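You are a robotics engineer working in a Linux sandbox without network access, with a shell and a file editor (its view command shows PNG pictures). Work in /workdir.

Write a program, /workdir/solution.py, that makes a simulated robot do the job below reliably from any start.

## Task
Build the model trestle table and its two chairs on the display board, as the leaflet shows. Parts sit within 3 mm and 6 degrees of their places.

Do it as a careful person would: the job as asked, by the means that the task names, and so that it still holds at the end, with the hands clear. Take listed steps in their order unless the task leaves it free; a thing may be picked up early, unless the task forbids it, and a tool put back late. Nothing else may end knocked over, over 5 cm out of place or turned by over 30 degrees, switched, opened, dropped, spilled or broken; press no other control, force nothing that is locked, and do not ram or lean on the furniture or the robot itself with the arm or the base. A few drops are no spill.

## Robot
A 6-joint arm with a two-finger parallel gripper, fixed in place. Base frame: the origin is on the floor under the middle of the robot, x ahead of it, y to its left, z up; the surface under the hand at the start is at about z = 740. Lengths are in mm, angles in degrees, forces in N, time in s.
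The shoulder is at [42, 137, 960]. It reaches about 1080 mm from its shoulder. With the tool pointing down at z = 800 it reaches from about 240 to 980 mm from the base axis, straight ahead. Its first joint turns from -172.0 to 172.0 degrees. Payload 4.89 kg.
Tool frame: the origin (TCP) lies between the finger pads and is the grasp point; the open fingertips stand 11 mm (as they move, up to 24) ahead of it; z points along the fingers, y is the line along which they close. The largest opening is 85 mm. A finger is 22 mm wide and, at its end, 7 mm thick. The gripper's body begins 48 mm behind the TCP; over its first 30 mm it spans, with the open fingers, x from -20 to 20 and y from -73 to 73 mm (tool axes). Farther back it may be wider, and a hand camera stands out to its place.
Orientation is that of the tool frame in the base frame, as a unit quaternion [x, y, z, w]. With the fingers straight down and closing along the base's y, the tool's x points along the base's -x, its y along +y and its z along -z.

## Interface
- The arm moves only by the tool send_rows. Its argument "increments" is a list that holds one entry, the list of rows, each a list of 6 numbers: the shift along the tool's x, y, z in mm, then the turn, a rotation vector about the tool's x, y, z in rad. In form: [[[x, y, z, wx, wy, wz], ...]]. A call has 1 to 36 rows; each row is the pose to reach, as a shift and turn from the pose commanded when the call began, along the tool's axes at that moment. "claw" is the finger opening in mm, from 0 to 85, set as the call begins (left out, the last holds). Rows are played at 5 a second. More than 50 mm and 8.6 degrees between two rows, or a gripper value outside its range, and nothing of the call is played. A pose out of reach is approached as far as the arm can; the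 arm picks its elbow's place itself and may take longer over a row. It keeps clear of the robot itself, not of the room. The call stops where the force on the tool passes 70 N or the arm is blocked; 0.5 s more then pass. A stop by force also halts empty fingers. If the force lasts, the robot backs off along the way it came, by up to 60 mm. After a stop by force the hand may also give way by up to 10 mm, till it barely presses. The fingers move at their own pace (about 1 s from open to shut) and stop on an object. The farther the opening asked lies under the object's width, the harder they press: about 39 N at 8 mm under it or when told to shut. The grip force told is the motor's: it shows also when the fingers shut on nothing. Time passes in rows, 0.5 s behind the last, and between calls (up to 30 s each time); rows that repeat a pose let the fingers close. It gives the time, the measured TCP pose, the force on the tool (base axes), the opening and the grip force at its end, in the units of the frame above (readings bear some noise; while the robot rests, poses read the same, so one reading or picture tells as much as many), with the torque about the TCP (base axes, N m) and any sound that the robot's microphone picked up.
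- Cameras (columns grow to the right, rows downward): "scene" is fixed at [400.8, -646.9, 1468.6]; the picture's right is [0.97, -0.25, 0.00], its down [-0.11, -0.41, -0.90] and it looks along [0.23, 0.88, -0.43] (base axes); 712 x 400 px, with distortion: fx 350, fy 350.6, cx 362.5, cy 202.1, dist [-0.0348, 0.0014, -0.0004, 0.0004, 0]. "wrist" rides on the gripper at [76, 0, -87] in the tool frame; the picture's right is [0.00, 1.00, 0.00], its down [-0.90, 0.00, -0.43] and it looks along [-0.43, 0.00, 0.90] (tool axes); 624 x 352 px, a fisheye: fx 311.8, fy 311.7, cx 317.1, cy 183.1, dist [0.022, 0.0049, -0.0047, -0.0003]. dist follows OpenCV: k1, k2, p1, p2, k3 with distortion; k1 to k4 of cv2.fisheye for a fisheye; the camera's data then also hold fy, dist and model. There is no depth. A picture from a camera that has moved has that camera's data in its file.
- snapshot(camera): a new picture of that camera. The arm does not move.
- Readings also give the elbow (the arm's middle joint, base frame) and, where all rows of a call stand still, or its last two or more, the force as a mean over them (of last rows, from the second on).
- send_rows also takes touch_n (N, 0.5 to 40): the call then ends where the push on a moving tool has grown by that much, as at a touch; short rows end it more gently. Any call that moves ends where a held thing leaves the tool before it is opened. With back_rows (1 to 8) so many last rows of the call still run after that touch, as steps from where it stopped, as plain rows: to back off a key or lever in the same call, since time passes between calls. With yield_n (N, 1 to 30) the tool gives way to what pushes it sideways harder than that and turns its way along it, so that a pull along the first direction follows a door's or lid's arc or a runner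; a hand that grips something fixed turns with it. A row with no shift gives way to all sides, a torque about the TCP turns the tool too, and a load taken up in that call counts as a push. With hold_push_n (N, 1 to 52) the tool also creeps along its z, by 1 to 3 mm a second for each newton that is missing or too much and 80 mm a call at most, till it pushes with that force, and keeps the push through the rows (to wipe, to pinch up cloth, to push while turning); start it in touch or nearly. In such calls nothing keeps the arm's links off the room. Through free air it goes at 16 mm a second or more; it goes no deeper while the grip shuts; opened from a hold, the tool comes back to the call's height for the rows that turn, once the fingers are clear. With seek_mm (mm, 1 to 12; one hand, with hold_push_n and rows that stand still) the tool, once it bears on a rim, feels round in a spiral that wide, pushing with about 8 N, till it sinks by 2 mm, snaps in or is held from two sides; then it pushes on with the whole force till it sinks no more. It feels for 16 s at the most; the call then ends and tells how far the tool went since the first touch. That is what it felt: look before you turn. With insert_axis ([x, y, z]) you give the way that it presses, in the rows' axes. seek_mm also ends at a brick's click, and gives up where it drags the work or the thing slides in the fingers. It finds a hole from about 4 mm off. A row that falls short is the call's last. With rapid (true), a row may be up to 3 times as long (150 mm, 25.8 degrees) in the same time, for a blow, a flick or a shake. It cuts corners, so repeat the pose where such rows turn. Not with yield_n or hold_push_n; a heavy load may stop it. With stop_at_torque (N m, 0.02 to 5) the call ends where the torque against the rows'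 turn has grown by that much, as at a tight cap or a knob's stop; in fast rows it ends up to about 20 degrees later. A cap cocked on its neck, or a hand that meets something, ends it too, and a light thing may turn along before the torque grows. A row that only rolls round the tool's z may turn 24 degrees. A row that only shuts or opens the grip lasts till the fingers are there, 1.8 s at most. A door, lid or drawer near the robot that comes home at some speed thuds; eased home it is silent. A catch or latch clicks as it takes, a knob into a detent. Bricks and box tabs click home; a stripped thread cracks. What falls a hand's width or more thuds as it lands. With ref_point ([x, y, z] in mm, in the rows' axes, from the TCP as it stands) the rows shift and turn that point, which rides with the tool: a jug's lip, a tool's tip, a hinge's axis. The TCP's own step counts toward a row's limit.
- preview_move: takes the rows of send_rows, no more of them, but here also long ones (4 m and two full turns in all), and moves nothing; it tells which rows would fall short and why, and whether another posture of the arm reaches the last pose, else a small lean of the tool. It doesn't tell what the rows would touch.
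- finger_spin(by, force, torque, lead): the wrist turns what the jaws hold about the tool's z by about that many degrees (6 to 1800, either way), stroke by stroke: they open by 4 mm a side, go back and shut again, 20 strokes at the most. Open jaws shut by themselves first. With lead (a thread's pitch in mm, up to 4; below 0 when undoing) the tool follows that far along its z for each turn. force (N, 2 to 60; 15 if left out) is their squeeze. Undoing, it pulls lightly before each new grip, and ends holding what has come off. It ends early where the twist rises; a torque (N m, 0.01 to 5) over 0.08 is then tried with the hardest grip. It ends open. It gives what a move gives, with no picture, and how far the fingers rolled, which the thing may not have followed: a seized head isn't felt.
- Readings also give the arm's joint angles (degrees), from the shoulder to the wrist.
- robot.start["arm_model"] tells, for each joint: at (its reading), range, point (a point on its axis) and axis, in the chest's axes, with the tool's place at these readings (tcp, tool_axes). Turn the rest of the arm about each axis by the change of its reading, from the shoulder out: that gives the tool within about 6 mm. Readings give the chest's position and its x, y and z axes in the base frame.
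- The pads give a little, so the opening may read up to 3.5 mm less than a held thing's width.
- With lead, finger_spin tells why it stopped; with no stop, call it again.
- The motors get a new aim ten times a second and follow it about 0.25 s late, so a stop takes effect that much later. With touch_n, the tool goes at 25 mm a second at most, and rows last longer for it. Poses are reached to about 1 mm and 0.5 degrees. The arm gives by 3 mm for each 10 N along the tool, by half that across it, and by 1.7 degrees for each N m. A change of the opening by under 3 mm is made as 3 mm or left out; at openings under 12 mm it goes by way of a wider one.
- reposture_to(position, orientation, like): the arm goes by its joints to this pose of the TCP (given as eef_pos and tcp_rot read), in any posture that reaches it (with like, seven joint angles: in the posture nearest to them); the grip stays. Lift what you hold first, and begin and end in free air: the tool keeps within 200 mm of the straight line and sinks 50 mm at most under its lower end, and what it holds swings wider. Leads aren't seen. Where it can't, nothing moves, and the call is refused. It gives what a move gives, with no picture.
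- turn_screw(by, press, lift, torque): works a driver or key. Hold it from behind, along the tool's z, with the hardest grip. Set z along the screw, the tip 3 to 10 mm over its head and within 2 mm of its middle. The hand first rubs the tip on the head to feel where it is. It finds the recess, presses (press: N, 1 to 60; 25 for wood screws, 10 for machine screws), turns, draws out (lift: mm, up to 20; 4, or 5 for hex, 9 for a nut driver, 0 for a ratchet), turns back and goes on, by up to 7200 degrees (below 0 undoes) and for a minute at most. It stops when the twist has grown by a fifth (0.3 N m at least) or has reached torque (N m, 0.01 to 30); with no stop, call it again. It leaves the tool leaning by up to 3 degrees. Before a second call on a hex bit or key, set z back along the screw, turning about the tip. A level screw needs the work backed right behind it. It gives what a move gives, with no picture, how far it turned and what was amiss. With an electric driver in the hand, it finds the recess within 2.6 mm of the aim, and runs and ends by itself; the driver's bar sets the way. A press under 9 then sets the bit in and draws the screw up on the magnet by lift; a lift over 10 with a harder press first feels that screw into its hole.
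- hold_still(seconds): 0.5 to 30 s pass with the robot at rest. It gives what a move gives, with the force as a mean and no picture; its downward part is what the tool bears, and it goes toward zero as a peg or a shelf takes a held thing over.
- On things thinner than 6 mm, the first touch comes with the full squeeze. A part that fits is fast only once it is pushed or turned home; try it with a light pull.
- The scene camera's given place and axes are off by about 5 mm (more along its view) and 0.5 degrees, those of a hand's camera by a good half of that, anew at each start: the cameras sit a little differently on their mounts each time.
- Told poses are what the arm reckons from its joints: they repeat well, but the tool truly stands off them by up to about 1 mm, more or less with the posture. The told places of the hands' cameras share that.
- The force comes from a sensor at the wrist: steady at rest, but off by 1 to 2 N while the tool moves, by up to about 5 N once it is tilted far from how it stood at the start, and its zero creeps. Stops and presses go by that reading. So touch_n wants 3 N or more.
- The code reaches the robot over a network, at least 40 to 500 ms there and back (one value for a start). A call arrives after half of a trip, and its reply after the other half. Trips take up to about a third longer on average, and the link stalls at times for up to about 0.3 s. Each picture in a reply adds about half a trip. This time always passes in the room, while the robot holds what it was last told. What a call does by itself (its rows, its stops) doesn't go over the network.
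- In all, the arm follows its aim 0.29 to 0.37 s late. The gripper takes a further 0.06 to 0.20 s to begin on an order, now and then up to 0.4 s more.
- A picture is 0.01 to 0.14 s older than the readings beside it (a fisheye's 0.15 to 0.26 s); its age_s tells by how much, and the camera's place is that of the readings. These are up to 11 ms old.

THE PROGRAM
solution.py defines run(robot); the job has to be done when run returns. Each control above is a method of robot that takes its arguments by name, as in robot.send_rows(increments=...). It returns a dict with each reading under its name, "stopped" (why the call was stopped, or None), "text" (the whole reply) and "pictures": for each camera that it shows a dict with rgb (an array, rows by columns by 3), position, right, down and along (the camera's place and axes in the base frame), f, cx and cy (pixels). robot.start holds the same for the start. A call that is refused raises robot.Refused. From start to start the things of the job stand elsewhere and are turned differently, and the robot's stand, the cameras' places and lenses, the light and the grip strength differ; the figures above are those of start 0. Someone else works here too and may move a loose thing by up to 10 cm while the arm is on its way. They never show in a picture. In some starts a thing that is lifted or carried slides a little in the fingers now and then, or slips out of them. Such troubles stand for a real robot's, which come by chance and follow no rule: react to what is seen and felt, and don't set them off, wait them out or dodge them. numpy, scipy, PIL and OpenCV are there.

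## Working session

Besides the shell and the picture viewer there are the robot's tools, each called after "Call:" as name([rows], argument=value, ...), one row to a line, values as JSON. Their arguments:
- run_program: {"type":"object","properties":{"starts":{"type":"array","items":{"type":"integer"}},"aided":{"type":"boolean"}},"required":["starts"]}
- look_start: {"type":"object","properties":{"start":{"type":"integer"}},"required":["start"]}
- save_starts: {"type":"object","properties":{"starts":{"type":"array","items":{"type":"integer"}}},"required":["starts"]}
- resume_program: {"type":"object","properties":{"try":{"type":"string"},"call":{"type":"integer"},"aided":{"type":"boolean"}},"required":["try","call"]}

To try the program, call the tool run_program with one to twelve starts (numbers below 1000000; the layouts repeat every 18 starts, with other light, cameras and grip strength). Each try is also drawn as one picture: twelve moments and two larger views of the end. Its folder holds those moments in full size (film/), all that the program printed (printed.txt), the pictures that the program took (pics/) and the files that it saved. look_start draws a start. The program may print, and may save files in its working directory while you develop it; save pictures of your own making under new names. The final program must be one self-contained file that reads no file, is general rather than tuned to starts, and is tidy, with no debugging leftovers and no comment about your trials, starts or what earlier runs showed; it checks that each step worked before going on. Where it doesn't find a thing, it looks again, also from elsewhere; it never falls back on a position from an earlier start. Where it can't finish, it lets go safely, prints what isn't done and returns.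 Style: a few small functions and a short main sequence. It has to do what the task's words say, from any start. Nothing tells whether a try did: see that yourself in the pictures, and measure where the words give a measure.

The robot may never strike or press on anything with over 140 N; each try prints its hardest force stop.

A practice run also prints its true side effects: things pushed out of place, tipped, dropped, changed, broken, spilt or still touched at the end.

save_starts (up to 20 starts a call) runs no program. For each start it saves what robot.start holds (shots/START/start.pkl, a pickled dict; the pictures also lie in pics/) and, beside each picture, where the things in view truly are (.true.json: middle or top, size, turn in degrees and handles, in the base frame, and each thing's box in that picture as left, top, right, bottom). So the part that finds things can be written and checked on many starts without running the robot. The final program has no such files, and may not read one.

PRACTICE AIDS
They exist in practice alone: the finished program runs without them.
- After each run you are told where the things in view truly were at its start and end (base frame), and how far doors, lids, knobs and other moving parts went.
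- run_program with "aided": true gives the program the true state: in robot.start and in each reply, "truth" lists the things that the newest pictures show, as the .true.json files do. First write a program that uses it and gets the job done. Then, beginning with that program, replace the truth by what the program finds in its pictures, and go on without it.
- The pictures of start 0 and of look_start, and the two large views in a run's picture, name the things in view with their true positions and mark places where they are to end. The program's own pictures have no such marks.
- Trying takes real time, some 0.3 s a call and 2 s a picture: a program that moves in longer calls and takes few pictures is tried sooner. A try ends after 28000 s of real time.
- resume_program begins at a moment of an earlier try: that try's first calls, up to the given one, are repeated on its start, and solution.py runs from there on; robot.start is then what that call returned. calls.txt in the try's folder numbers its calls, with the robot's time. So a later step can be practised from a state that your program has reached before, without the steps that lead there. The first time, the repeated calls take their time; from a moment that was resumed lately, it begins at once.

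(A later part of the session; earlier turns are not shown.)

```bash
cd /workdir && ls && wc -l src/*.py dev/*.py && ls runs | tail -20
```

```text
dev
pics
runs
shots
solution.py
src
start0
tmp
     5 src/00_head.py
    78 src/10_geometry.py
   103 src/20_shapes.py
   135 src/30_kit.py
   198 src/40_vision.py
   108 src/50_arm.py
    68 src/60_board.py
   274 src/65_scene.py
   233 src/70_plan.py
   244 src/80_hands.py
   122 src/90_main.py
     7 dev/data.py
    53 dev/dbg.py
    27 dev/e1.py
    24 dev/e2.py
     6 dev/e3.py
    12 dev/ed.py
     8 dev/exp_head.py
    43 dev/explore_head.py
    41 dev/geo.py
    30 dev/held.py
    32 dev/lib.py
    15 dev/m2.py
    21 dev/m3.py
    41 dev/m4.py
    23 dev/m5.py
    31 dev/measure.py
    13 dev/mk.py
    57 dev/pmodels.py
     9 dev/sheet.py
     8 dev/show_run.py
    17 dev/sp.py
    16 dev/t1.py
    30 dev/t10.py
    25 dev/t11.py
    24 dev/t12.py
    17 dev/t13.py
    19 dev/t2.py
    11 dev/t3.py
    12 dev/t4.py
    15 dev/t5.py
    20 dev/t6.py
     9 dev/t7.py
    13 dev/t8.py
    18 dev/t9.py
     7 dev/truth.py
  2322 total
010_start13
010_start14
010_start15
010_start16
010_start17
011_start13
012_start13
013_start13
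014_start13
015_start13
016_start0
016_start10
016_start15
016_start3
017_start1
017_start15
017_start2
017_start4
017_start5
017_start6
```

```bash
cd /workdir && cat src/00_head.py src/10_geometry.py src/20_shapes.py src/30_kit.py
```

```text
"""Builds the model trestle table and its two chairs on the display board.

The wrist camera is calibrated on the board, and the parts are found by fitting their shapes to its
pictures. Each part is then gripped, measured in the fingers, lowered into its joint by touch and checked.
"""
from dataclasses import dataclass, replace
from functools import cached_property, lru_cache
from itertools import chain, product

import cv2
import numpy as np
from numpy.linalg import inv
from scipy.ndimage import gaussian_filter1d, map_coordinates
from scipy.spatial.transform import Rotation

X, Y, Z = np.eye(3)


class Trouble(Exception):
    """The job can't go on."""


# ---------------------------------------------------------------- poses (4 x 4, mm)

def shift(x=0.0, y=0.0, z=0.0):
    pose = np.eye(4)
    pose[:3, 3] = x, y, z
    return pose


def turn(axis, degrees):
    return twist(np.r_[0, 0, 0, np.radians(degrees) * np.asarray(axis)])


def twist(vector):
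    """The pose for a shift and a rotation vector."""
    pose = shift(*vector[:3])
    pose[:3, :3] = cv2.Rodrigues(np.array(vector[3:], float))[0]
    return pose


def untwist(pose):
    return np.r_[pose[:3, 3], Rotation.from_matrix(pose[:3, :3]).as_rotvec()]


def apply(pose, points):
    return np.asarray(points, float) @ pose[:3, :3].T + pose[:3, 3]


def grid(low, high, cell, z=0.0):
    """Rows of points over a level rectangle."""
    x, y = np.meshgrid(np.arange(low[0], high[0], cell), np.arange(low[1], high[1], cell))
    return np.stack([x, y, np.full(x.shape, z)], -1)


def unit(vectors):
    return vectors / (np.linalg.norm(vectors, axis=-1, keepdims=True) + 1e-12)


def gap(a, b):
    """Distance (mm) and angle (degrees) between two poses."""
    step = untwist(inv(a) @ b)
    return np.linalg.norm(step[:3]), np.degrees(np.linalg.norm(step[3:]))


def between(a, b, step):
    """Poses along the straight way from a to b, at most a step and 8 degrees apart; b is the last."""
    distance, angle = gap(a, b)
    count = max(1, int(np.ceil(max(distance / step, angle / 8))))
    return [a @ twist(untwist(inv(a) @ b) * (k + 1) / count) for k in range(count)]


def heading(vector):
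    return np.degrees(np.arctan2(vector[1], vector[0]))


def tilt(pose):
    """How far the pose's z leans from the vertical (degrees)."""
    return np.degrees(np.arccos(np.clip(pose[2, 2], -1, 1)))


def wrap(degrees):
    return (degrees + 180) % 360 - 180


# ---------------------------------------------------------------- shapes

BENCH, WOOD, PALE, HOLE, CLOTH, LINE, SOCKET, RIM, HAND = range(9)
BRIGHTNESS = np.array([1.0, 0.45, 1.0, 0.12, 1.0, 0.65, 0.1, 0.25, np.nan])


def ring(x, y, z, wide, deep, sides=4):
    """The corners of a level rectangle, or of a regular polygon."""
    angles = (np.arange(sides) + 0.5) * 2 * np.pi / sides
    reach = 0.5 / (np.cos(np.pi / 4) if sides == 4 else 1)
    return np.c_[x + wide * reach * np.cos(angles), y + deep * reach * np.sin(angles), np.full(sides, z)]


def block(x, y, z, wide, deep, high, tone=WOOD, sides=4, bevel=0.0):
    """A list of convex solids, each as two rings of corners and a tone; the top may be bevelled."""
    neck = ring(x, y, z + high - 1.5 * bevel, wide, deep, sides)
    solids = [(ring(x, y, z, wide, deep, sides), neck, tone)]
    if bevel:
        solids.append((neck, ring(x, y, z + high, wide - 2 * bevel, deep - 2 * bevel, sides), tone))
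    return solids


def patch(x, y, z, wide, deep, tone=HOLE, sides=4):
    """A hole's mouth or a printed line on a level face."""
    return block(x, y, z - 0.02, wide, deep, 0.04, tone, sides)


def slab(outline, thick):
    """A convex outline in x and z, drawn out along y."""
    x, z = np.transpose(outline)
    return [(np.c_[x, 0 * x - thick / 2, z], np.c_[x, 0 * x + thick / 2, z], WOOD)]


def arch(z, inner, outer, thick, way):
    """Half a ring about height z; it bulges upward (way 1) or downward (way -1)."""
    rays = [np.array([np.cos(a), way * np.sin(a)]) for a in np.linspace(0, np.pi, 11)]
    return [solid for a, b in zip(rays, rays[1:])
            for solid in slab(np.array([a * inner, a * outer, b * outer, b * inner]) + [0, z], thick)]


class Shape:
    """A union of convex solids, with points spread along their edges."""

    def __init__(self, solids, pitch=2.0):
        self.tones = np.array([tone for _, _, tone in solids])
        self.corners = np.vstack([np.vstack(solid[:2]) for solid in solids])
        self.low, self.high = self.corners.min(0), self.corners.max(0)
        self.middle = (self.low + self.high) / 2
        self.rings = [np.vstack(solid[:2]) for solid in solids]
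        self.planes = np.tile([0.0, 0, 0, 1e3], (len(solids), 2 + max(len(s[0]) for s in solids), 1))
        marks = []
        for planes, (a, b, _) in zip(self.planes, solids):
            a2, b2, centre = np.roll(a, -1, 0), np.roll(b, -1, 0), (a + b).mean(0) / 2
            normals = unit(np.vstack([np.cross(a2 - a, b - a), np.cross(a[1] - a[0], a[2] - a[0]),
                                      np.cross(b[1] - b[0], b[2] - b[0])]))
            anchors = np.vstack([a, a[0], b[0]])
            normals *= np.sign(np.sum(normals * (anchors - centre), 1))[:, None]
            planes[:len(normals)] = np.c_[normals, np.sum(normals * anchors, 1)]
            for i in range(len(a)):
                edges = [(a[i], a2[i], normals[i], normals[-2]), (b[i], b2[i], normals[i], normals[-1]),
                         (a[i], b[i], normals[i], normals[(i - 1) % len(a)])]
                for p, q, left, right in edges if abs(a - b).max() > 0.1 else [(a[i], a2[i], *normals[-2:])]:
                    length = np.linalg.norm(q - p)
                    count = int(length / max(pitch, length / 40) + 0.5)
                    marks += [(p + (q - p) * (k + 1) / (count + 1), (q - p) / length, left, right) for k in range(count)]
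        self.points, self.tangents, self.left, self.right = np.transpose(marks, (1, 0, 2))
        self.hubs = np.array([r.mean(0) for r in self.rings])
        self.radii = np.array([np.linalg.norm(r - hub, axis=1).max() for r, hub in zip(self.rings, self.hubs)])

    def distance(self, points):
        """About how far the points lie outside each solid (below zero: inside)."""
        return (np.einsum('spk,nk->nsp', self.planes[..., :3], points) - self.planes[..., 3]).max(2)

    def cast(self, eye, rays):
        """Range, tone and face normal of what each ray from the eye meets first."""
        depth, tone, normal = np.full(len(rays), np.inf), np.full(len(rays), BENCH), np.zeros((len(rays), 3))
        hubs = self.hubs - eye
        ray, solid = np.nonzero(np.sum(hubs ** 2, 1) - np.maximum(rays @ hubs.T, 0) ** 2 < self.radii ** 2)
        planes = self.planes[solid]
        slope = np.einsum('npk,nk->np', planes[..., :3], rays[ray]) + 1e-12
        meet = (self.planes[..., 3] - self.planes[..., :3] @ eye)[solid] / slope
        enters = np.where(slope < 0, meet, -np.inf)
        enter, leave = enters.max(1), np.where(slope > 0, meet, np.inf).min(1)
        hits = np.nonzero((enter < leave) & (leave > 0))[0]
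        hits = hits[np.argsort(-enter[hits])]
        depth[ray[hits]], tone[ray[hits]] = enter[hits], self.tones[solid[hits]]
        normal[ray[hits]] = planes[hits, enters[hits].argmax(1), :3]
        return depth, tone, normal


def cast(bodies, eye, rays):
    """Like Shape.cast, for a list of (shape, pose)."""
    depth, tone, normal = np.full(len(rays), np.inf), np.full(len(rays), BENCH), np.zeros((len(rays), 3))
    for shape, pose in bodies:
        hub = apply(pose, shape.middle) - eye
        near = np.nonzero(hub @ hub - np.maximum(rays @ hub, 0) ** 2 < np.sum((shape.high - shape.middle) ** 2))[0]
        if len(near):
            d, t, n = shape.cast(apply(inv(pose), eye), rays[near] @ pose[:3, :3])
            first = d < depth[near]
            depth[near[first]], tone[near[first]], normal[near[first]] = d[first], t[first], n[first] @ pose[:3, :3].T
    return depth, tone, normal


# ---------------------------------------------------------------- the kit (origin under each part's middle)

BOTH = (-1, 1)
DECK = 13.8             # the board's thickness
TABLE_Y = -31.6         # the table's long axis on the board; the chairs stand toward +y


def board_shape():
    solids = block(0, 0, 0, 290.2, 220.2, DECK, RIM) + patch(0, 0, DECK, 290.2, 220.2, CLOTH)
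    for k in range(-2, 2):
        solids += patch(0, 11.5 + 57.2 * k, DECK + 0.03, 288, 3.4, LINE)
    for k in range(-2, 3):
        for y0, y1 in ((-109, -93), (-78, -36), (-21, 21), (37, 78), (94, 109)):
            solids += patch(13.05 + 58 * k, (y0 + y1) / 2, DECK + 0.03, 3.4, y1 - y0, LINE)
    for side in BOTH:
        solids += [s for x in (34.5, 81.5) for y in (52.4, 95.9) for s in patch(side * x, y, DECK + 0.06, 7.2, 7.2, SOCKET)]
        solids += [s for y in BOTH for s in block(side * 78, TABLE_Y + 42.2 * y, DECK, 6.2, 6.2, 8.5, PALE)]
    return Shape(solids, pitch=3)


def frame_shape():
    solids = block(0, 0, 46.2, 55.4, 53.4, 7.3) + block(0, -24.4, 53.5, 55.4, 4.6, 3.5) + block(0, 20.45, 53.5, 55.4, 12.5, 3.5)
    for side in BOTH:
        solids += block(side * 24.95, -3.95, 53.5, 5.5, 36.5, 3.5) + patch(side * 22.5, 21.15, 57, 5.8, 5.8)
        solids += block(side * 23.5, -0.65, 20.3, 3, 43.6, 3)
        solids += block(side * 23.5, -22.4, 0, 7, 7, 46.3) + block(side * 23.5, 21.1, 0, 7, 7, 46.3)
    return Shape(solids)


def seat_shape():
    rings = [ring(0, 0, z, 42.6 - 2 * inset, 34.6 - 2 * inset) for z, inset in ((0, 2), (2, 0), (11.8, 0), (13.8, 2))]
    return Shape([(a, b, WOOD) for a, b in zip(rings, rings[1:])])


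def splat_shape():
    solids = block(0, 0, 53.2, 45, 4.5, 4.3) + block(0, 0, 16.2, 45, 4.5, 4.3) + block(0, 0, 33, 8, 5, 8)
    for side in BOTH:
        solids += block(side * 22.5, 0, 0, 5.2, 5.2, 8, PALE) + block(side * 22.5, 0, 8, 6.75, 6.65, 49.5)
        solids += block(side * 22.5, 0, 57.5, 5.2, 5.2, 7.5, PALE, bevel=1)
    return Shape(solids)


def holes(xs, z, wide, deep, sides=4):
    return [solid for x in xs for solid in patch(x, 0, z, wide, deep, sides=sides)]


def foot_shape():
    solids = slab([(-55.8, 0), (55.8, 0), (55.8, 8.6), (52.4, 12), (-52.4, 12), (-55.8, 8.6)], 17.4)
    for side in BOTH:
        solids += patch(side * 42.2, 0, 12, 6.7, 6.7) + patch(side * 42.2, 0, 0, 6.7, 6.7)
        solids += block(side * 23, 0, 12, 6.2, 6.2, 8, PALE, bevel=1)
    return Shape(solids)


def lower_shape():
    return Shape(arch(0, 16.4, 29.7, 13.7, 1) + block(0, 0, 20, 20, 13.7, 9.8) + block(0, 0, 29.8, 8.2, 6.2, 22, PALE, bevel=1))


def upper_shape():
    tenons = [s for side in BOTH for s in block(side * 23, 0, 29.7, 6.1, 6.1, 8, PALE, bevel=1)]
    return Shape(arch(29.7, 16.2, 29.8, 13.7, -1) + block(0, 0, 0, 21, 13.7, 8) + tenons)


def bearer_shape():
    dowels = [s for k in (-1, 0, 1) for s in block(k * 46.2, 0, 8.9, 5.4, 5.4, 8.2, PALE, 8, bevel=1.2)]
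    return Shape(block(0, 0, 0, 127.8, 15.9, 8.9) + dowels + holes((-23, 23), 8.9, 6.5, 6.5) + holes((-23, 23), 0, 6.5, 6.5))


def bar_shape(length, width, hole, sides):
    return Shape(block(0, 0, 0, length, width, 8.9) + holes((-78, 78), 8.9, *hole, sides))


BOARD = board_shape()
LEAFLET = Shape([s for k in range(9) for s in block(0, 100 + 4 * k, 30 * k, 430, 200 - 21 * k, 30, CLOTH)], pitch=20)
SHAPES = {
    'frame': frame_shape(),
    'seat': seat_shape(),
    'splat': splat_shape(),
    'crest': Shape(block(0, 0, 0, 58.4, 10.3, 16.3) + holes((-22.5, 22.5), 0, 5.8, 5.8)),
    'foot': foot_shape(),
    'lower': lower_shape(),
    'stretcher': bar_shape(207.2, 17.8, (6.6, 8.6), 4),
    'upper': upper_shape(),
    'bearer': bearer_shape(),
    'plank': bar_shape(260, 44.4, (5.8, 5.8), 8),
}

# The ways in which each kind can lie, with how unusual they are.
UPRIGHT, ON_SIDE = [(np.eye(4), 0.0)], [(turn(X, 90 * side), 0.1) for side in BOTH]
RESTS = {
    'frame': UPRIGHT + ON_SIDE + [(turn(X, 180), 0.1)] + [(turn(Y, 90 * side), 0.1) for side in BOTH],
    'seat': UPRIGHT,
    'splat': UPRIGHT + ON_SIDE,
    'crest': UPRIGHT + ON_SIDE[:1],
    'foot': UPRIGHT + ON_SIDE,
    'lower': UPRIGHT + ON_SIDE,
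    'stretcher': UPRIGHT,
    'upper': UPRIGHT + ON_SIDE + [(turn(Y, 16 * side), 0.1) for side in BOTH],
    'bearer': UPRIGHT + ON_SIDE,
    'plank': UPRIGHT,
}
LEVELS = {kind: (0, 4) if kind == 'splat' else (0, 12) for kind in SHAPES}     # on the bench, or in a jig or rack
# Turns that leave a part's outline much the same, so that only its holes tell them apart.
LOOKALIKES = {
    'frame': [turn(Z, 90 * k) for k in (1, 2, 3)],
    'seat': [turn(Z, 90)],
    'crest': [shift(z=8.15) @ turn(X, 90 * k) @ shift(z=-8.15) for k in (1, 2, 3)],
}
BARS = ('foot', 'stretcher', 'bearer')      # these fall upright when they are tipped far enough
COUNTS = {kind: {'stretcher': 1, 'plank': 3}.get(kind, 2) for kind in SHAPES}

# How far each kind sinks over its pegs, or into its holes.
SINK = {'frame': 5.0, 'seat': 3.5, 'splat': 8.0, 'crest': 7.5, 'foot': 8.5,
        'lower': 8.0, 'stretcher': 22.0, 'upper': 13.6, 'bearer': 8.0, 'plank': 8.5}


def along(stations, z, deep, high):
    return [(1, (x, 0, z), (24, deep, high), abs(x) / 20) for x in np.unique(np.outer(stations, BOTH))]


# Boxes by which each kind can be gripped: the axis along which the fingers close, middle, size and a cost.
HANDLES = {
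    'frame': [(0, (0, 0, 51.6), (55.4, 53.4, 10.8), 0), (1, (0, 0, 51.6), (55.4, 53.4, 10.8), 0.7)],
    'seat': [(0, (0, 0, 7), (43, 35, 11), 0.3), (1, (0, 0, 7), (43, 35, 11), 0)],
    'splat': [(0, (0, 0, 43), (51.8, 6.6, 29), 0)],
    'crest': [(0, (0, 0, 8.2), (58.4, 10.3, 16.3), 0), (1, (0, 0, 8.2), (30, 10.3, 16.3), 1)],
    'foot': along((0, 12, 24, 36), 6, 17.4, 12) + [(2, (0, 0, 6), (16, 17.4, 12), 1)],
    'lower': [(1, (0, 0, 23), (24, 13.7, 13.4), 0), (0, (0, 0, 42), (8.2, 6.2, 18), 2), (0, (0, 0, 4), (59.2, 13.7, 8), 2)],
    'stretcher': along((0, 15, 30, 45), 4.45, 17.8, 8.9) + [(2, (0, 0, 4.45), (24, 17.8, 8.9), 1)],
    'upper': [(1, (0, 0, 8), (30, 13.7, 16), 0), (0, (0, 0, 25), (59.4, 13.7, 9.4), 1)],
    'bearer': along((0, 12, 24, 36, 48), 4.45, 15.9, 8.9) + [(2, (23 * side, 0, 4.45), (16, 15.9, 8.9), 1) for side in BOTH],
    'plank': along((0, 20, 40, 60, 80, 100), 4.45, 44.4, 8.9),
}
```

```bash
cd /workdir && cat src/40_vision.py src/50_arm.py
```

```text
# ---------------------------------------------------------------- pictures and edge fitting

MOUNT = shift(76.5, 0, -86.55) @ turn(Y, -25.48) @ turn(Z, 90)   # the wrist camera in the tool frame


def tip_reach(opening):
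    """How far the fingertips stand ahead of the TCP."""
    return 24.5 - 57 + np.sqrt(57 ** 2 - (opening / 2 - 5) ** 2)


@lru_cache(maxsize=None)
def hand_shape(opening):
    """The fingers with their links, then the gripper's body, the camera and the wrist, in the tool frame."""
    tip, solids = tip_reach(opening), []
    for side in (-1, 1):
        rings = [ring(0, side * (opening / 2 + out), tip - back, wide, deep) for out, back, wide, deep in
                 ((3.8, 0, 22, 7.6), (5, 20, 22, 10), (7.5, 37, 24, 15), (10, 37, 39, 20), (16, 46, 39, 32), (17, 56, 39, 32))]
        rings.append(ring(0, side * 38, -85, 39, 68))
        solids += [(rings[k + 1], rings[k], HAND) for k in (0, 1, 3, 4, 5)]
    solids += block(0, 0, -80, 42, 90, 30, HAND) + block(0, 0, -300, 92, 92, 222, HAND, 8)
    solids += block(82, 0, -126, 44, 46, 48, HAND) + block(52, 0, -150, 50, 20, 45, HAND) + block(-45, 0, -130, 30, 46, 48, HAND)
    return Shape(solids + block(0, 0, -300, 124, 124, 115, HAND, 8), pitch=3.5)


class Camera:
    """What is learnt about the wrist camera: its error on its mount, and the bench's colour as it shows it."""

    def __init__(self):
        self.correction, self.tint = np.eye(4), np.array([0.26, -0.42])


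class View:
    """A picture from the wrist camera."""

    def __init__(self, picture, opening, camera):
        self.camera, self.wood, self.rgb = camera, None, picture['rgb'].astype(np.float32)
        self.grey = self.rgb @ np.float32([0.45, 0.45, 0.1])
        self.focal = np.array([picture['f'], picture['fy']])
        self.centre = np.array([picture['cx'], picture['cy']])
        self.dist = np.array(picture['dist'])
        self.told = shift(*picture['position'])
        axes = np.stack([picture['right'], picture['down'], picture['along']], 1)
        self.told[:3, :3] = Rotation.from_matrix(axes).as_matrix()
        self.tool, self.fix = self.told @ inv(MOUNT), np.eye(4)
        self.clear = 1 - self.cover([apply(self.tool, corners) for corners in hand_shape(round(opening)).rings[:10]])
        self.clear = cv2.erode(self.clear, np.ones((7, 7)), borderValue=0)

    @property
    def pose(self):
        return self.fix @ self.told @ self.camera.correction

    @property
    def eye(self):
        return self.pose[:3, 3]

    @cached_property
    def paleness(self):
        """Brightness, weighted so that the dark red wood stands out from shadows on the bench."""
        return self.rgb @ np.float32([-2, 1 + 2 * np.exp(self.camera.tint[0]), 0])

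    @cached_property
    def hues(self):
        """How much redder and how much bluer than green each pixel is."""
        logs = np.log(cv2.GaussianBlur(self.rgb, (0, 0), 0.7) + 4)
        return logs[..., ::2] - logs[..., 1:2]

    @cached_property
    def roughness(self):
        """The contrast round each pixel."""
        logs = np.log(cv2.GaussianBlur(self.grey, (0, 0), 1) + 8)
        return cv2.dilate(cv2.morphologyEx(logs, cv2.MORPH_GRADIENT, np.ones((5, 5))), np.ones((7, 7)))

    def cover(self, solids):
        """The pixels covered by convex solids, given by their corners."""
        mask = np.zeros(self.grey.shape, np.uint8)
        for corners in solids:
            lines = corners[:, None, None] + np.linspace(0, 1, 5)[:, None] * (corners - corners[:, None])[:, :, None]
            cv2.fillConvexPoly(mask, cv2.convexHull(np.int32(self.pixels(lines.reshape(-1, 3)))), 1)
        return mask

    def lens(self, local):
        """The pixels of points in the camera's frame."""
        radius = np.hypot(local[..., 0], local[..., 1]) + 1e-9
        angle = np.minimum(np.arctan2(radius, local[..., 2]), 1.5)
        bent = angle * (1 + angle ** 2 * np.polyval(self.dist[::-1], angle ** 2))
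        return self.centre + self.focal * local[..., :2] * (bent / radius)[..., None]

    def pixels(self, points):
        return self.lens(apply(inv(self.pose), points))

    def sample(self, image, points):
        """The values of an image at a list or a grid of points."""
        pixels = self.pixels(points if np.ndim(points) == 3 else np.reshape(points, (1, -1, 3))).astype(np.float32)
        if not pixels.size:
            return np.zeros((0, *image.shape[2:]))
        return cv2.remap(image, pixels, None, cv2.INTER_LINEAR).reshape(np.shape(points)[:-1] + image.shape[2:])

    def sees(self, points):
        """Whether these points are in the picture and clear of the fingers."""
        return self.sample(self.clear, points) > 0


class Edges:
    """Where a shape's edges should show in a view, and how strong an edge the picture has near each."""
    STEP = 0.5

    def __init__(self, view, shape, pose, others, reach):
        points, tangents = apply(pose, shape.points), shape.tangents @ pose[:3, :3].T
        sight = shape.points - apply(inv(pose), view.eye)
        left, right = np.sum(sight * shape.left, 1) < 0, np.sum(sight * shape.right, 1) < 0
        sharp = np.sum(shape.left * shape.right, 1) < 0.75
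        keep = np.nonzero(((left != right) | (left & sharp)) & view.sees(points))[0]
        sight = points[keep] - view.eye
        distance = np.linalg.norm(sight, axis=1)
        across = unit(np.cross(tangents[keep], sight))
        wide = distance / view.focal[0] * 2.0
        offsets = np.stack([-wide, 0 * wide - 0.1, 0 * wide + 0.1, wide])[..., None]
        hits = cast([(shape, pose)] + others, view.eye, unit(sight + offsets * across).reshape(-1, 3))
        depth, tone, normal = (a.reshape(4, len(keep), *a.shape[1:]) for a in hits)
        depth = np.minimum(depth, 1e4)
        step = np.log(BRIGHTNESS[tone[2]] / BRIGHTNESS[tone[1]])
        crease = (tone[1] == WOOD) & (tone[2] == WOOD) & (
            (np.sum(normal[1] * normal[2], 1) < 0.5) | (abs(depth[1] - depth[2]) > 4))
        crease &= (np.sum(normal[0] * normal[1], 1) > 0.9) & (np.sum(normal[2] * normal[3], 1) > 0.9)
        good = ((abs(step) > 0.3) | crease) & (depth[1:3].max(0) > distance - 0.6)
        good &= (tone[0] == tone[1]) & (tone[2] == tone[3])
        self.index = keep[good]
        self.view, self.points, self.tones = view, shape.points[self.index], tone[1:3, good].T
        self.sign = np.where(crease, 0, np.sign(step))[good]
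        self.trust = np.where(crease[good] | (self.tones == HOLE).any(1), 0.3, 1.0)
        self.origin = view.pixels(points[self.index])
        self.along = unit(view.pixels(points[self.index] + 0.1 * tangents[self.index]) - self.origin)
        self.normal = self.along[:, ::-1] * [1, -1]
        self.normal *= np.sign(np.sum(self.normal * (
            view.pixels(points[self.index] + 0.1 * across[good]) - self.origin), 1))[:, None]
        self.search(reach)

    def search(self, reach):
        """Find the few strongest edges of the right sense on each point's normal."""
        steps = np.arange(-reach - 2, reach + 2.01, self.STEP)
        grid = (self.origin[:, None, None] + steps[:, None, None] * self.normal[:, None, None]
                + np.array([-1, 0, 1])[:, None] * self.along[:, None, None])
        grey, pale = (map_coordinates(image, [grid[..., 1], grid[..., 0]], order=1, mode='nearest').mean(2)
                      for image in (self.view.grey, self.view.paleness))
        outline = (self.tones == WOOD).any(1) & (self.trust == 1)
        profile = np.where(outline[:, None], 0.7 * pale, grey)
        slope = gaussian_filter1d(profile, 1.4, order=1, mode='nearest') / self.STEP
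        slope = np.where(self.sign[:, None] == 0, abs(slope), slope * self.sign[:, None])
        before, at, after = slope[:, 1:-3], slope[:, 2:-2], slope[:, 3:-1]
        peaks = np.where((at > before) & (at >= after) & (at > 0), at, 0)
        fine = steps[2:-2] + self.STEP * 0.5 * (after - before) / np.maximum(2 * at - before - after, 1e-6)
        level = gaussian_filter1d(grey, 3.0, mode='nearest')[:, 2:-2] + 15
        best = np.argsort(-peaks, 1)[:, :4]
        self.offsets = np.take_along_axis(np.where(peaks > 0, fine, 0), best, 1)
        contrast = np.take_along_axis(peaks / level, best, 1)
        self.strength = contrast ** 2 / (contrast ** 2 + 0.06 ** 2)

    def moved(self, local):
        """How far the points have moved along their normals, with the shape at this pose to the camera."""
        return np.sum((self.view.lens(apply(local, self.points)) - self.origin) * self.normal, 1)

    def match(self, local, spread):
        """The miss (px) and weight of each point against its likeliest edge."""
        miss = self.offsets - self.moved(local)[:, None]
        weight = self.strength / (1 + (miss / spread) ** 2) ** 2
        best = weight.argmax(1)[:, None]
        return np.take_along_axis(miss, best, 1)[:, 0], np.take_along_axis(weight, best, 1)[:, 0] * self.trust


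def solve(edges, locals_of, start, slack, spreads):
    """Robust least squares: the parameters, loosely held at zero, that put the edges on the pictures."""
    values = np.array(start, float)
    for spread in spreads:
        now = locals_of(values)
        miss, weight = np.hstack([e.match(local, spread) for e, local in zip(edges, now)])
        base = np.hstack([e.moved(local) for e, local in zip(edges, now)])
        slopes = np.stack([np.hstack([e.moved(local) for e, local in zip(edges, locals_of(values + step))]) - base
                           for step in np.eye(len(values)) * 1e-4], 1) / 1e-4
        weight = weight / (1 + spread ** 2)
        stiffness = slopes.T @ (slopes * weight[:, None]) + np.diag(slack ** -2.0)
        values += np.linalg.solve(stiffness, slopes.T @ (weight * miss) - values / slack ** 2)
    return values


def refine(shape, pose, views, slack, others=(), reaches=(8, 3), frame=None):
    """Fit a pose to the views. slack: how far it may shift (mm) and turn (degrees) along the frame's axes."""
    frame = shift(*apply(pose, shape.middle)) if frame is None else frame
    slack, rest = np.array(slack) * np.repeat([1, np.pi / 180], 3), inv(frame) @ pose
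    cameras, values = [inv(view.pose) @ frame for view in views], np.zeros(6)
    for reach in reaches:
        edges = [Edges(view, shape, frame @ twist(values) @ rest, list(others), reach) for view in views]
        values = solve(edges, lambda v: [camera @ twist(v) @ rest for camera in cameras], values, slack,
                       np.geomspace(0.6 * reach, 0.25 * reach, 4))
    pose = frame @ twist(values) @ rest
    weights = np.hstack([e.match(inv(e.view.pose) @ pose, 1.5)[1] for e in edges])
    return pose, weights.sum() / (sum(e.trust.sum() for e in edges) + 5)


# ---------------------------------------------------------------- the arm

SHOULDER = np.array([60.0, 0.0, 960.0])   # where the first two joint axes cross
BENCH_Z = 740.0


def pointing(point, yaw, lean=0.0):
    """The tool pointing down, its camera on the near side of the heading yaw, its fingers leaning along it."""
    return shift(*point) @ turn(Z, yaw) @ turn(Y, 180 - lean)


def bearing(point):
    return heading(np.asarray(point)[:2] - SHOULDER[:2])


def posture(tools):
    """How far the wrist is from the shoulder (mm) and how far the last joint is rolled (degrees)."""
    x, y, z, point = np.moveaxis(tools[..., :3, :], -1, 0)
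    wrist = point - 242 * z - SHOULDER
    swing = np.arctan2(wrist[..., 1], wrist[..., 0]) - np.arcsin(np.minimum(1, 134 / np.hypot(wrist[..., 0], wrist[..., 1])))
    side = np.stack([-np.sin(swing), np.cos(swing), 0 * swing], -1)
    link = unit(np.cross(z, side))
    stretch = np.linalg.norm(wrist - 134 * side - 100 * link, axis=-1)
    return stretch, np.degrees(np.arctan2(np.sum(link * y, -1), -np.sum(link * x, -1)))


def reachable(tool, limit=808.0):
    stretch, roll = posture(tool)
    return 300 < stretch < limit and abs(roll) < 150


class Arm:
    """Moves the tool through poses in the base frame and keeps the latest readings."""

    def __init__(self, robot):
        self.robot, self.camera, self.offset = robot, Camera(), np.zeros(3)
        self.read(robot.start)

    def read(self, reply):
        self.reply = reply
        self.pose = shift(*reply['eef_pos'] + self.offset)
        self.pose[:3, :3] = Rotation.from_quat(reply['tcp_rot']).as_matrix()
        self.force, self.width, self.stopped = np.array(reply['wrist_force']), reply['width'], reply['stopped']

    def move(self, *poses, step=40.0, rest=0, **options):
        """Go through the poses in straight lines; tells whether it went all the way."""
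        path = [pose for a, b in zip((self.pose, *poses), poses) for pose in between(a, b, step)] + [poses[-1]] * rest
        for first in range(0, len(path), 36):
            rows = [untwist(inv(self.pose) @ pose).tolist() for pose in path[first:first + 36]]
            self.read(self.robot.send_rows(increments=[rows], **options))
            if self.stopped:
                break
        return not self.stopped

    def nudge(self, offset, step=40.0, rest=0, **options):
        """Shift by so much (base axes) from the pose last commanded."""
        count = max(1, int(np.ceil(np.linalg.norm(offset) / step)))
        row = np.r_[np.asarray(offset) @ self.pose[:3, :3], 0, 0, 0]
        rows = [(row * min(k + 1, count) / count).tolist() for k in range(count + rest)]
        self.read(self.robot.send_rows(increments=[rows], **options))

    def grip(self, opening):
        self.nudge([0, 0, 0], claw=float(opening))

    def travel(self, goal, height, **options):
        """Rise to the height, cross over and come down to the goal."""
        rise, fall = (withdrawn(pose, min(pose[2, 3] + 50, height)) for pose in (self.pose, goal))
        return self.move(rise, *crossing(self.pose, goal, height), fall, goal, rest=2, **options)

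    def look(self):
        """Take a picture; it also tells the tool's pose more finely than the readings do."""
        view = View(self.robot.snapshot(camera='wrist')['pictures']['wrist'], self.width, self.camera)
        self.offset = self.offset + view.tool[:3, 3] - self.pose[:3, 3]
        self.pose = view.tool
        return view


def withdrawn(tool, height):
    """The pose lifted to at least this height, and drawn in as far as the arm needs for that."""
    tool = shift(z=max(0, height - tool[2, 3])) @ tool
    inward = shift(*-4 * unit((tool[:3, 3] - SHOULDER) * [1, 1, 0]))
    for _ in range(80):
        if posture(tool)[0] > 812:
            tool = inward @ tool
    return tool


def crossing(start, goal, height):
    """The way at this height from over one pose to over another, with the wrist turning the free way round."""
    ends = [withdrawn(pose, height) for pose in (start, goal)]
    rolls = [posture(pose)[1] for pose in ends]
    if abs(rolls[0] - rolls[1]) > 120:
        middle = (ends[0][:3, 3] + ends[1][:3, 3]) / 2
        ends.insert(1, withdrawn(pointing(middle, bearing(middle) - 12 - np.mean(rolls)), height))
    return ends[:1] + [withdrawn(pose, 0) for a, b in zip(ends, ends[1:]) for pose in between(a, b, 39)]


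def vantage(target, yaw, distance, lean=-12.0):
    """A tool pose that has the target in clear sight, as steeply from above as the arm's reach allows."""
    sight = apply(MOUNT, distance * unit(np.array([0, -0.14, 1])))
    swing = wrap(yaw - bearing(target))
    for k in range(24):
        tool = pointing(target, yaw - (swing - np.clip(swing, -25, 25)) * min(1, k / 12), lean + 2.5 * k) @ shift(*-sight)
        if reachable(tool):
            break
    return withdrawn(tool, 0)
```

```bash
cd /workdir && cat src/60_board.py src/65_scene.py
```

```text
# ---------------------------------------------------------------- the board, and the camera's true mounting

def board_guesses(view):
    """Poses of blue patches about as large as the board."""
    low, cell = view.eye[:2] - 600, 3
    points = grid(low, low + 1200, cell, BENCH_Z + DECK)
    rgb = cv2.GaussianBlur(view.sample(view.rgb, points), (0, 0), 1)
    blue = view.sees(points) & (rgb[..., 2] > 0.74 * rgb[..., 0]) & (rgb[..., 1] > 40)
    blue = cv2.morphologyEx(np.uint8(blue), cv2.MORPH_CLOSE, np.ones((9, 9)))
    blue = cv2.morphologyEx(blue, cv2.MORPH_OPEN, np.ones((5, 5)))
    for outline in cv2.findContours(blue, cv2.RETR_EXTERNAL, cv2.CHAIN_APPROX_SIMPLE)[0]:
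        centre, sides, angle = cv2.minAreaRect(outline)
        if abs(max(sides) * cell - 290) < 45 and abs(min(sides) * cell - 220) < 45:
            place = shift(*low + np.array(centre) * cell, BENCH_Z)
            yield from (place @ turn(Z, angle + 90 * (sides[0] < sides[1]) + flip) for flip in (0, 180))


def spot_board(view):
    fits = [refine(BOARD, guess, [view], (15, 15, 8, 1, 1, 5), reaches=(16, 8, 3)) for guess in board_guesses(view)]
    pose, quality = max(fits, key=lambda fit: fit[1], default=(None, 0))
    return pose if quality > 0.3 else None


def find_board(arm):
    """Look over the bench, ever farther to the sides, till the board shows."""
    ahead = bearing(arm.pose[:3, 3])
    for swing in (0, 20, 40, 60, -20, -40, -60, 80, -80):
        for radius in (620, 480, 760):
            point = apply(turn(Z, ahead + swing), [radius, 0, 0]) + [*SHOULDER[:2], BENCH_Z]
            arm.travel(vantage(point, ahead + swing, 520), BENCH_Z + 350, claw=85)
            board = spot_board(arm.look())
            if board is not None:
                return board
    raise Trouble('the display board was not found')


def calibrate(camera, board, views, reaches):
    """Fit the board's pose together with the camera's error on its mount."""
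    values = np.r_[untwist(camera.correction), np.zeros(6)]
    slack = np.array([5, 5, 5, 0.01, 0.01, 0.01, 10, 10, 5, 0.002, 0.002, 0.1])
    for reach in reaches:
        edges = [Edges(view, BOARD, board @ twist(values[6:]), [], reach) for view in views]
        values = solve(edges, lambda v: [inv(view.told @ twist(v[:6])) @ board @ twist(v[6:]) for view in views],
                       values, slack, np.geomspace(0.6 * reach, 0.25 * reach, 4))
        camera.correction = twist(values[:6])
    return board @ twist(values[6:])


def circle_board(arm, board):
    """Pictures of the board from several sides."""
    views, centre = [], apply(board, [0, 0, DECK])
    for swing, lean, distance in ((0, -20, 330), (-80, -25, 270), (-60, 20, 270), (0, 25, 270), (60, 20, 270),
                                  (80, -25, 270), (0, -5, 230)):
        arm.travel(vantage(centre, bearing(centre) + swing, distance, lean), BENCH_Z + 120)
        views.append(arm.look())
    return views


def survey(arm, board, aside=0.0):
    """Overlapping pictures of the bench all round the board."""
    views = []
    for y, xs in ((-170, (-350, -130, 90, 290, 480)), (130, (480, 290, 90, -130, -330))):
        for x in xs:
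            arm.travel(vantage(apply(board, [x + aside, y - abs(aside), 0]), heading(board[:3, 1]), 400), BENCH_Z + 230)
            views.append(arm.look())
    return views


# ---------------------------------------------------------------- the bench and what lies on it

PITCH = 2.5
PLAN = grid((-720, -440), (720, 440), PITCH)    # the bench's plane round the board, in the board's frame


@dataclass(eq=False)
class Part:
    kind: str
    pose: np.ndarray
    score: float = 0.0
    built: bool = False

    @property
    def shape(self):
        return SHAPES[self.kind]

    @property
    def middle(self):
        return apply(self.pose, self.shape.middle)


def mosaic(views, points, image_of):
    """The median, over the views that see them, of an image's values at a grid of points."""
    layers = [np.ma.array(values, mask=np.broadcast_to(~view.sees(points).T, values.T.shape).T)
              for view in views for values in [view.sample(image_of(view), points)]]
    return np.ma.median(np.ma.stack(layers), 0).filled(np.nan)


def longest_run(flags):
    """The first and last index of the longest run of true flags."""
    gaps = np.r_[-1, np.flatnonzero(~flags), len(flags)]
    k = np.diff(gaps).argmax()
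    return gaps[k] + 1, gaps[k + 1] - 1


def redness(hues):
    """Above zero for the kit's wood and leather; the hues are counted from the bench's."""
    return hues @ [1, 0.3] - 0.055


class Scene:
    """The board, the bench's outline, the leaflet and its steps, the parts, and what else the fingers have met."""

    def __init__(self, board, views, steps):
        self.board, self.steps, self.parts, self.fixtures, self.bumps = board, steps, [], [(BOARD, board)], []
        hues = mosaic(views, apply(board, PLAN), lambda view: view.hues)
        beside = (abs(PLAN[..., :2]) < [450, 220]).all(2) & (hues[..., 1] < -0.2)
        views[0].camera.tint = np.median(hues[beside], 0)
        hues -= views[0].camera.tint
        front, back = longest_run((redness(hues) > 0).mean(1) < 0.6)
        left, right = longest_run((abs(hues[front:back]) < [0.05, 0.09]).all(2).mean(0) > 0.08)
        self.low, self.high = PLAN[front, left + 8, :2], PLAN[back, right - 9, :2]
        on_bench = ((PLAN[..., :2] > self.low + 8) & (PLAN[..., :2] < self.high - 8)).all(2)
        self.add_leaflet(on_bench & (hues[..., 1] > 0.22) & (abs(PLAN[..., :2]) > BOARD.high[:2] + 20).any(2))

    def add_leaflet(self, white):
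        """It stands behind the board and leans back from its lower edge."""
        white = cv2.morphologyEx(np.uint8(white), cv2.MORPH_OPEN, np.ones((5, 5)))
        labels = cv2.connectedComponents(white)[1]
        sizes = np.bincount(labels.ravel(), white.ravel())
        if sizes.max() > 1500:
            points = PLAN[labels == sizes.argmax()]
            left, right = (points[np.argmin(points @ [0.45 * side, 1, 0])] for side in (1, -1))
            self.fixtures.append((LEAFLET, self.board @ shift(*(left + right) / 2) @ turn(Z, heading(right - left))))

    def bodies(self, *without):
        return self.fixtures + [(part.shape, part.pose) for part in self.parts if part not in without]

    def loose(self, kind=None):
        return [part for part in self.parts if not part.built and kind in (None, part.kind)]

    def wood(self, view):
        """For each pixel 1 where it shows a part, -1 where it doesn't, and 0 where colour can't tell."""
        if view.wood is None:
            frame = grid(self.low, self.high + 1, 4)
            outline = np.vstack([frame[0], frame[:, -1], frame[-1, ::-1], frame[::-1, 0]])
            known = cv2.fillPoly(0 * view.clear, [np.int32(view.pixels(apply(self.board, outline)))], 1) & view.clear
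            known &= 1 - view.cover([apply(pose, shape.corners[[0, 1, 2, 3, -4, -3, -2, -1]])
                                     for shape, pose in self.fixtures if shape is LEAFLET])
            view.wood = np.float32(np.tanh(redness(view.hues - view.camera.tint) / 0.025) * known)
        return view.wood


# ---------------------------------------------------------------- finding parts

VOXEL = 3.0


def probes(kind, pose):
    """Forty points in the wood of a part at this pose, then forty in the air beside them."""
    shape, random = SHAPES[kind], np.random.default_rng(0)
    points = random.uniform(shape.low, shape.high, (1000, 3))
    inside = apply(pose, points[shape.distance(points)[:, shape.tones == WOOD].min(1) < -0.5][:40])
    points = inside[random.integers(40, size=1500)] + random.uniform(-20, 20, (1500, 3)) * [1, 1, 0]
    corners = apply(pose, shape.corners)
    distance = np.maximum(corners.min(0) - points, points - corners.max(0))[:, :2].max(1)
    return np.vstack([inside, points[(distance > 4.5) & (distance < 9)][:40]])


def resting(kind, rotation, level=0.0):
    """The pose of a part turned so, with its middle over the origin and its lowest corner at this level."""
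    shape = SHAPES[kind]
    return shift(*-apply(rotation, shape.middle)[:2], level - apply(rotation, shape.corners)[:, 2].min()) @ rotation


def occupancy(scene, views, low, high):
    """Voxels over a rectangle of the bench: toward 1 where all views show wood, toward -1 where any doesn't."""
    volume, masks = [], []
    for view in views:
        size = 2 * int(7 * view.focal[0] / (view.eye[2] - BENCH_Z)) + 1
        disc = cv2.getStructuringElement(cv2.MORPH_ELLIPSE, (size, size))
        sure = np.float32(cv2.blur(scene.wood(view), (3, 3)) > 0.5)
        whole = cv2.morphologyEx(cv2.dilate(sure, np.ones((3, 3))), cv2.MORPH_CLOSE, disc)
        masks.append(np.where(scene.wood(view), 0.6 * sure + 1.4 * whole - 1, 0))
    for z in np.arange(0, 84, VOXEL):
        points = apply(scene.board, grid(low, high, VOXEL, z))
        values = np.array([view.sample(mask, points) for view, mask in zip(views, masks)])
        volume.append(np.clip(np.minimum(values, 2 * values).sum(0) / ((values != 0).sum(0) + 0.1), -1, 1))
    return np.float32(volume)


def guesses(scene, views, low, high, kinds):
    """Parts, in each way that they can lie, where their wood fills occupied voxels and has free ones round it."""
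    volume = occupancy(scene, views, low, high)
    _, rows, columns = volume.shape
    occupied = [np.flatnonzero(layer > 0) for layer in volume]
    for kind in kinds:
        for (rotation, oddness), level in product(RESTS[kind], LEVELS[kind]):
            rest = resting(kind, rotation, level)
            points = probes(kind, rest)
            best, yaws = np.zeros((2, rows * columns), np.float32)
            for yaw in np.linspace(0, 180, int(np.hypot(*points.T[:2]).max() * 0.6), endpoint=False):
                cells = np.int32(np.round(apply(turn(Z, yaw), points) / VOXEL))
                offsets = cells @ [1, columns, rows * columns]
                places = occupied[cells[0, 2]] - cells[0, :2] @ [1, columns]
                places = places[(places >= 0) & (places < best.size)]
                places = places[volume.take(places[:, None] + offsets[1:9], mode='clip').sum(1) > 0]
                values = volume.take(places[:, None] + offsets, mode='clip').reshape(-1, 2, 40)
                scores = (values.sum(2) / (0.75 * (values != 0).sum(2) + 10)) @ [1, -1]
                better = scores > best[places]
                best[places[better]], yaws[places[better]] = scores[better], yaw
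            peaks = best == cv2.dilate(best.reshape(rows, columns), np.ones((9, 9))).ravel()
            for place in np.flatnonzero(peaks & (best > 1.0)):
                spot = shift(*low + VOXEL * np.array([place % columns, place // columns]))
                yield Part(kind, scene.board @ spot @ turn(Z, yaws[place]) @ rest, best[place] - oddness)


def likeness(scene, part, views, others):
    """The area (mm2) of unexplained wood, holes and pale pegs that the part accounts for, and its whole area."""
    gain, area, pitch = 0.0, 0.0, 2.5 if part.kind == 'plank' else 1.4
    for view in views:
        sight = unit(part.middle - view.eye)
        across = unit(np.cross(part.pose[:3, 0] + 1e-6, sight))
        axes = np.array([np.cross(sight, across), across, sight])
        corners = (apply(part.pose, part.shape.corners) - view.eye) @ axes.T
        distance = corners[:, 2].mean()
        corners *= distance / corners[:, 2:]
        rays = unit(grid(corners.min(0), corners.max(0), pitch, distance).reshape(-1, 3) @ axes)
        depth, tone, _ = cast([(part.shape, part.pose)], view.eye, rays)
        rays, depth, tone = (a[tone != BENCH] for a in (rays, depth, tone))
        other_depth, other_tone, _ = cast(others, view.eye, rays)
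        wood, grey = (view.sample(image, view.eye + rays) for image in (scene.wood(view), view.grey))
        shown = (depth < other_depth) & (wood != 0)
        if (shown & (tone == WOOD)).any():
            darkness = np.log((np.median(grey[shown & (tone == WOOD)]) + 5) / (grey + 5))
            wood = np.where(other_tone == WOOD, np.minimum(wood, 0), wood)
            worth = np.select([tone == PALE, tone == HOLE], [np.minimum(-wood, 0), 1 + 8 * (darkness.clip(0, 0.8) - 0.4)], wood)
            gain, area = gain + worth[shown].sum(), area + shown.sum()
    return np.array([gain, area]) * pitch ** 2 / len(views)


def nearest_views(views, point, count=4):
    return sorted((view for view in views if view.sees(point)), key=lambda view: np.linalg.norm(view.eye - point))[:count]


def nearby(bodies, part, reach=70):
    """The bodies that come so close to the part."""
    span = np.linalg.norm(part.shape.high - part.shape.middle) + reach
    return [(shape, pose) for shape, pose in bodies if box_distance(shape, pose, part.middle) < span]


def box_distance(shape, pose, points):
    local = apply(inv(pose), points)
    return np.maximum(shape.low - local, local - shape.high).max(-1)


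def best_fit(scene, rivals, views, others):
    """Of several readings of one thing the one that the pictures bear out best, fitted; None if none does."""
    others, fits, tried = nearby(others, rivals[0]), [], []
    gains = np.array([likeness(scene, part, views, others)[0] for part in rivals])
    for rival in [rivals[k] for k in np.argsort(-gains) if gains[k] > max(50, 0.25 * gains.max())]:
        if len(tried) == 7 or tried.count(rival.kind) == 2:
            continue
        tried.append(rival.kind)
        pose, quality = refine(rival.shape, rival.pose, views, (4, 4, 4, 4, 6, 6), others, (6, 3))
        for flip in [np.eye(4)] + LOOKALIKES.get(rival.kind, []) * int(quality > 0.25):
            twin = Part(rival.kind, *refine(rival.shape, pose @ flip, views, (2, 2, 2, 4, 4, 4), others, (3,)))
            gain, area = likeness(scene, twin, views, others)
            print('     ', twin.kind, round(tilt(twin.pose)), round(rival.score, 2), round(gain), round(area), round(twin.score, 2)) if DEBUG else 0  #DBG
            if gain > max(150, 0.25 * area) and twin.score > 0.33:
                fits.append((gain * twin.score, twin))
    return max(fits, key=lambda fit: fit[0], default=(0, None))[1]


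def detect(scene, views, low, high, kinds, others):
    """The parts that the views show within a rectangle of the bench, apart from the others that are known."""
    pool, found = sorted(guesses(scene, views, low, high, kinds), key=lambda part: -part.score), []
    middles = np.array([part.middle for part in pool]).reshape(-1, 3)
    covers = np.array([covered(part.shape, part.pose, middles) for part in pool])
    left = np.ones(len(pool), bool)
    for shape, pose in others:
        left &= ~covered(shape, pose, middles) | (shape is BOARD)
    while left.any():
        lead = left.argmax()
        rivals = [pool[k] for k in np.flatnonzero(left & (covers[lead] | covers[:, lead]))]
        rivals = [part for k, part in enumerate(rivals) if sum(part.kind == ahead.kind for ahead in rivals[:k]) < 3]
        near = nearest_views(views, middles[lead])
        part = best_fit(scene, rivals, near, others + [(part.shape, part.pose) for part in found]) if near else None
        print('  ->', part and (part.kind, part.middle.round())) if DEBUG else 0  #DBG
        found += [part] if part else []
        left &= ~(covered(part.shape, part.pose, middles) if part else covers[lead])
        left[lead] = False
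    return found


def covered(shape, pose, points):
    """Which points lie in, over or under a body's box."""
    return box_distance(shape, pose, points * [1, 1, 0] + apply(pose, shape.middle) * Z) < 5


def settled(scene, part, views):
    """The part's pose, squared up with the bench, the board or a rack if it lies there as good as flat."""
    heights, rests = apply(part.pose, part.shape.corners)[:, 2], []
    levels = (DECK,) if covered(BOARD, scene.board, part.middle) else LEVELS[part.kind]
    for (rotation, _), level in product(RESTS[part.kind], levels):
        yaw = heading((part.pose @ inv(rotation))[:3, 0])
        rests.append(shift(*part.middle[:2], BENCH_Z) @ turn(Z, yaw) @ resting(part.kind, rotation, level))
    misses = [abs(apply(rest, part.shape.corners)[:, 2] - heights).max() for rest in rests]
    dbg('settle', min(misses), tilt(part.pose), heights.min() - BENCH_Z)  #DBG
    if min(misses) > 5:
        return part.pose
    others = nearby(scene.bodies(part), part)
    return refine(part.shape, rests[np.argmin(misses)], views, (2, 2, 0.01, 0.01, 0.01, 3), others, (4, 3))[0]


def offset(shape, a, b):
    """How far a shape's corners lie apart, at most, between two poses."""
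    return np.linalg.norm(apply(a - b, shape.corners), axis=1).max()


def track(scene, part, views):
    """Fit a loose part anew; tells whether it is still there."""
    fit = best_fit(scene, [part], views, scene.bodies(part))
    if fit:
        part.pose, part.score = fit.pose, fit.score
        part.pose = settled(scene, part, views)
    return bool(fit)


def complete(scene, views, low, high):
    """Add the parts that are missing from the scene, as far as the views show them within a rectangle."""
    for _ in range(2):
        lacking = {kind: count - sum(part.kind == kind for part in scene.parts) for kind, count in COUNTS.items()}
        kinds, surplus = [kind for kind in lacking if lacking[kind]], False
        for part in sorted(detect(scene, views, low, high, kinds, scene.bodies()), key=lambda part: -part.score):
            surplus |= not lacking[part.kind]
            if lacking[part.kind]:
                lacking[part.kind] -= 1
                scene.parts.append(part)
        if not surplus or not any(lacking.values()):
            break
```

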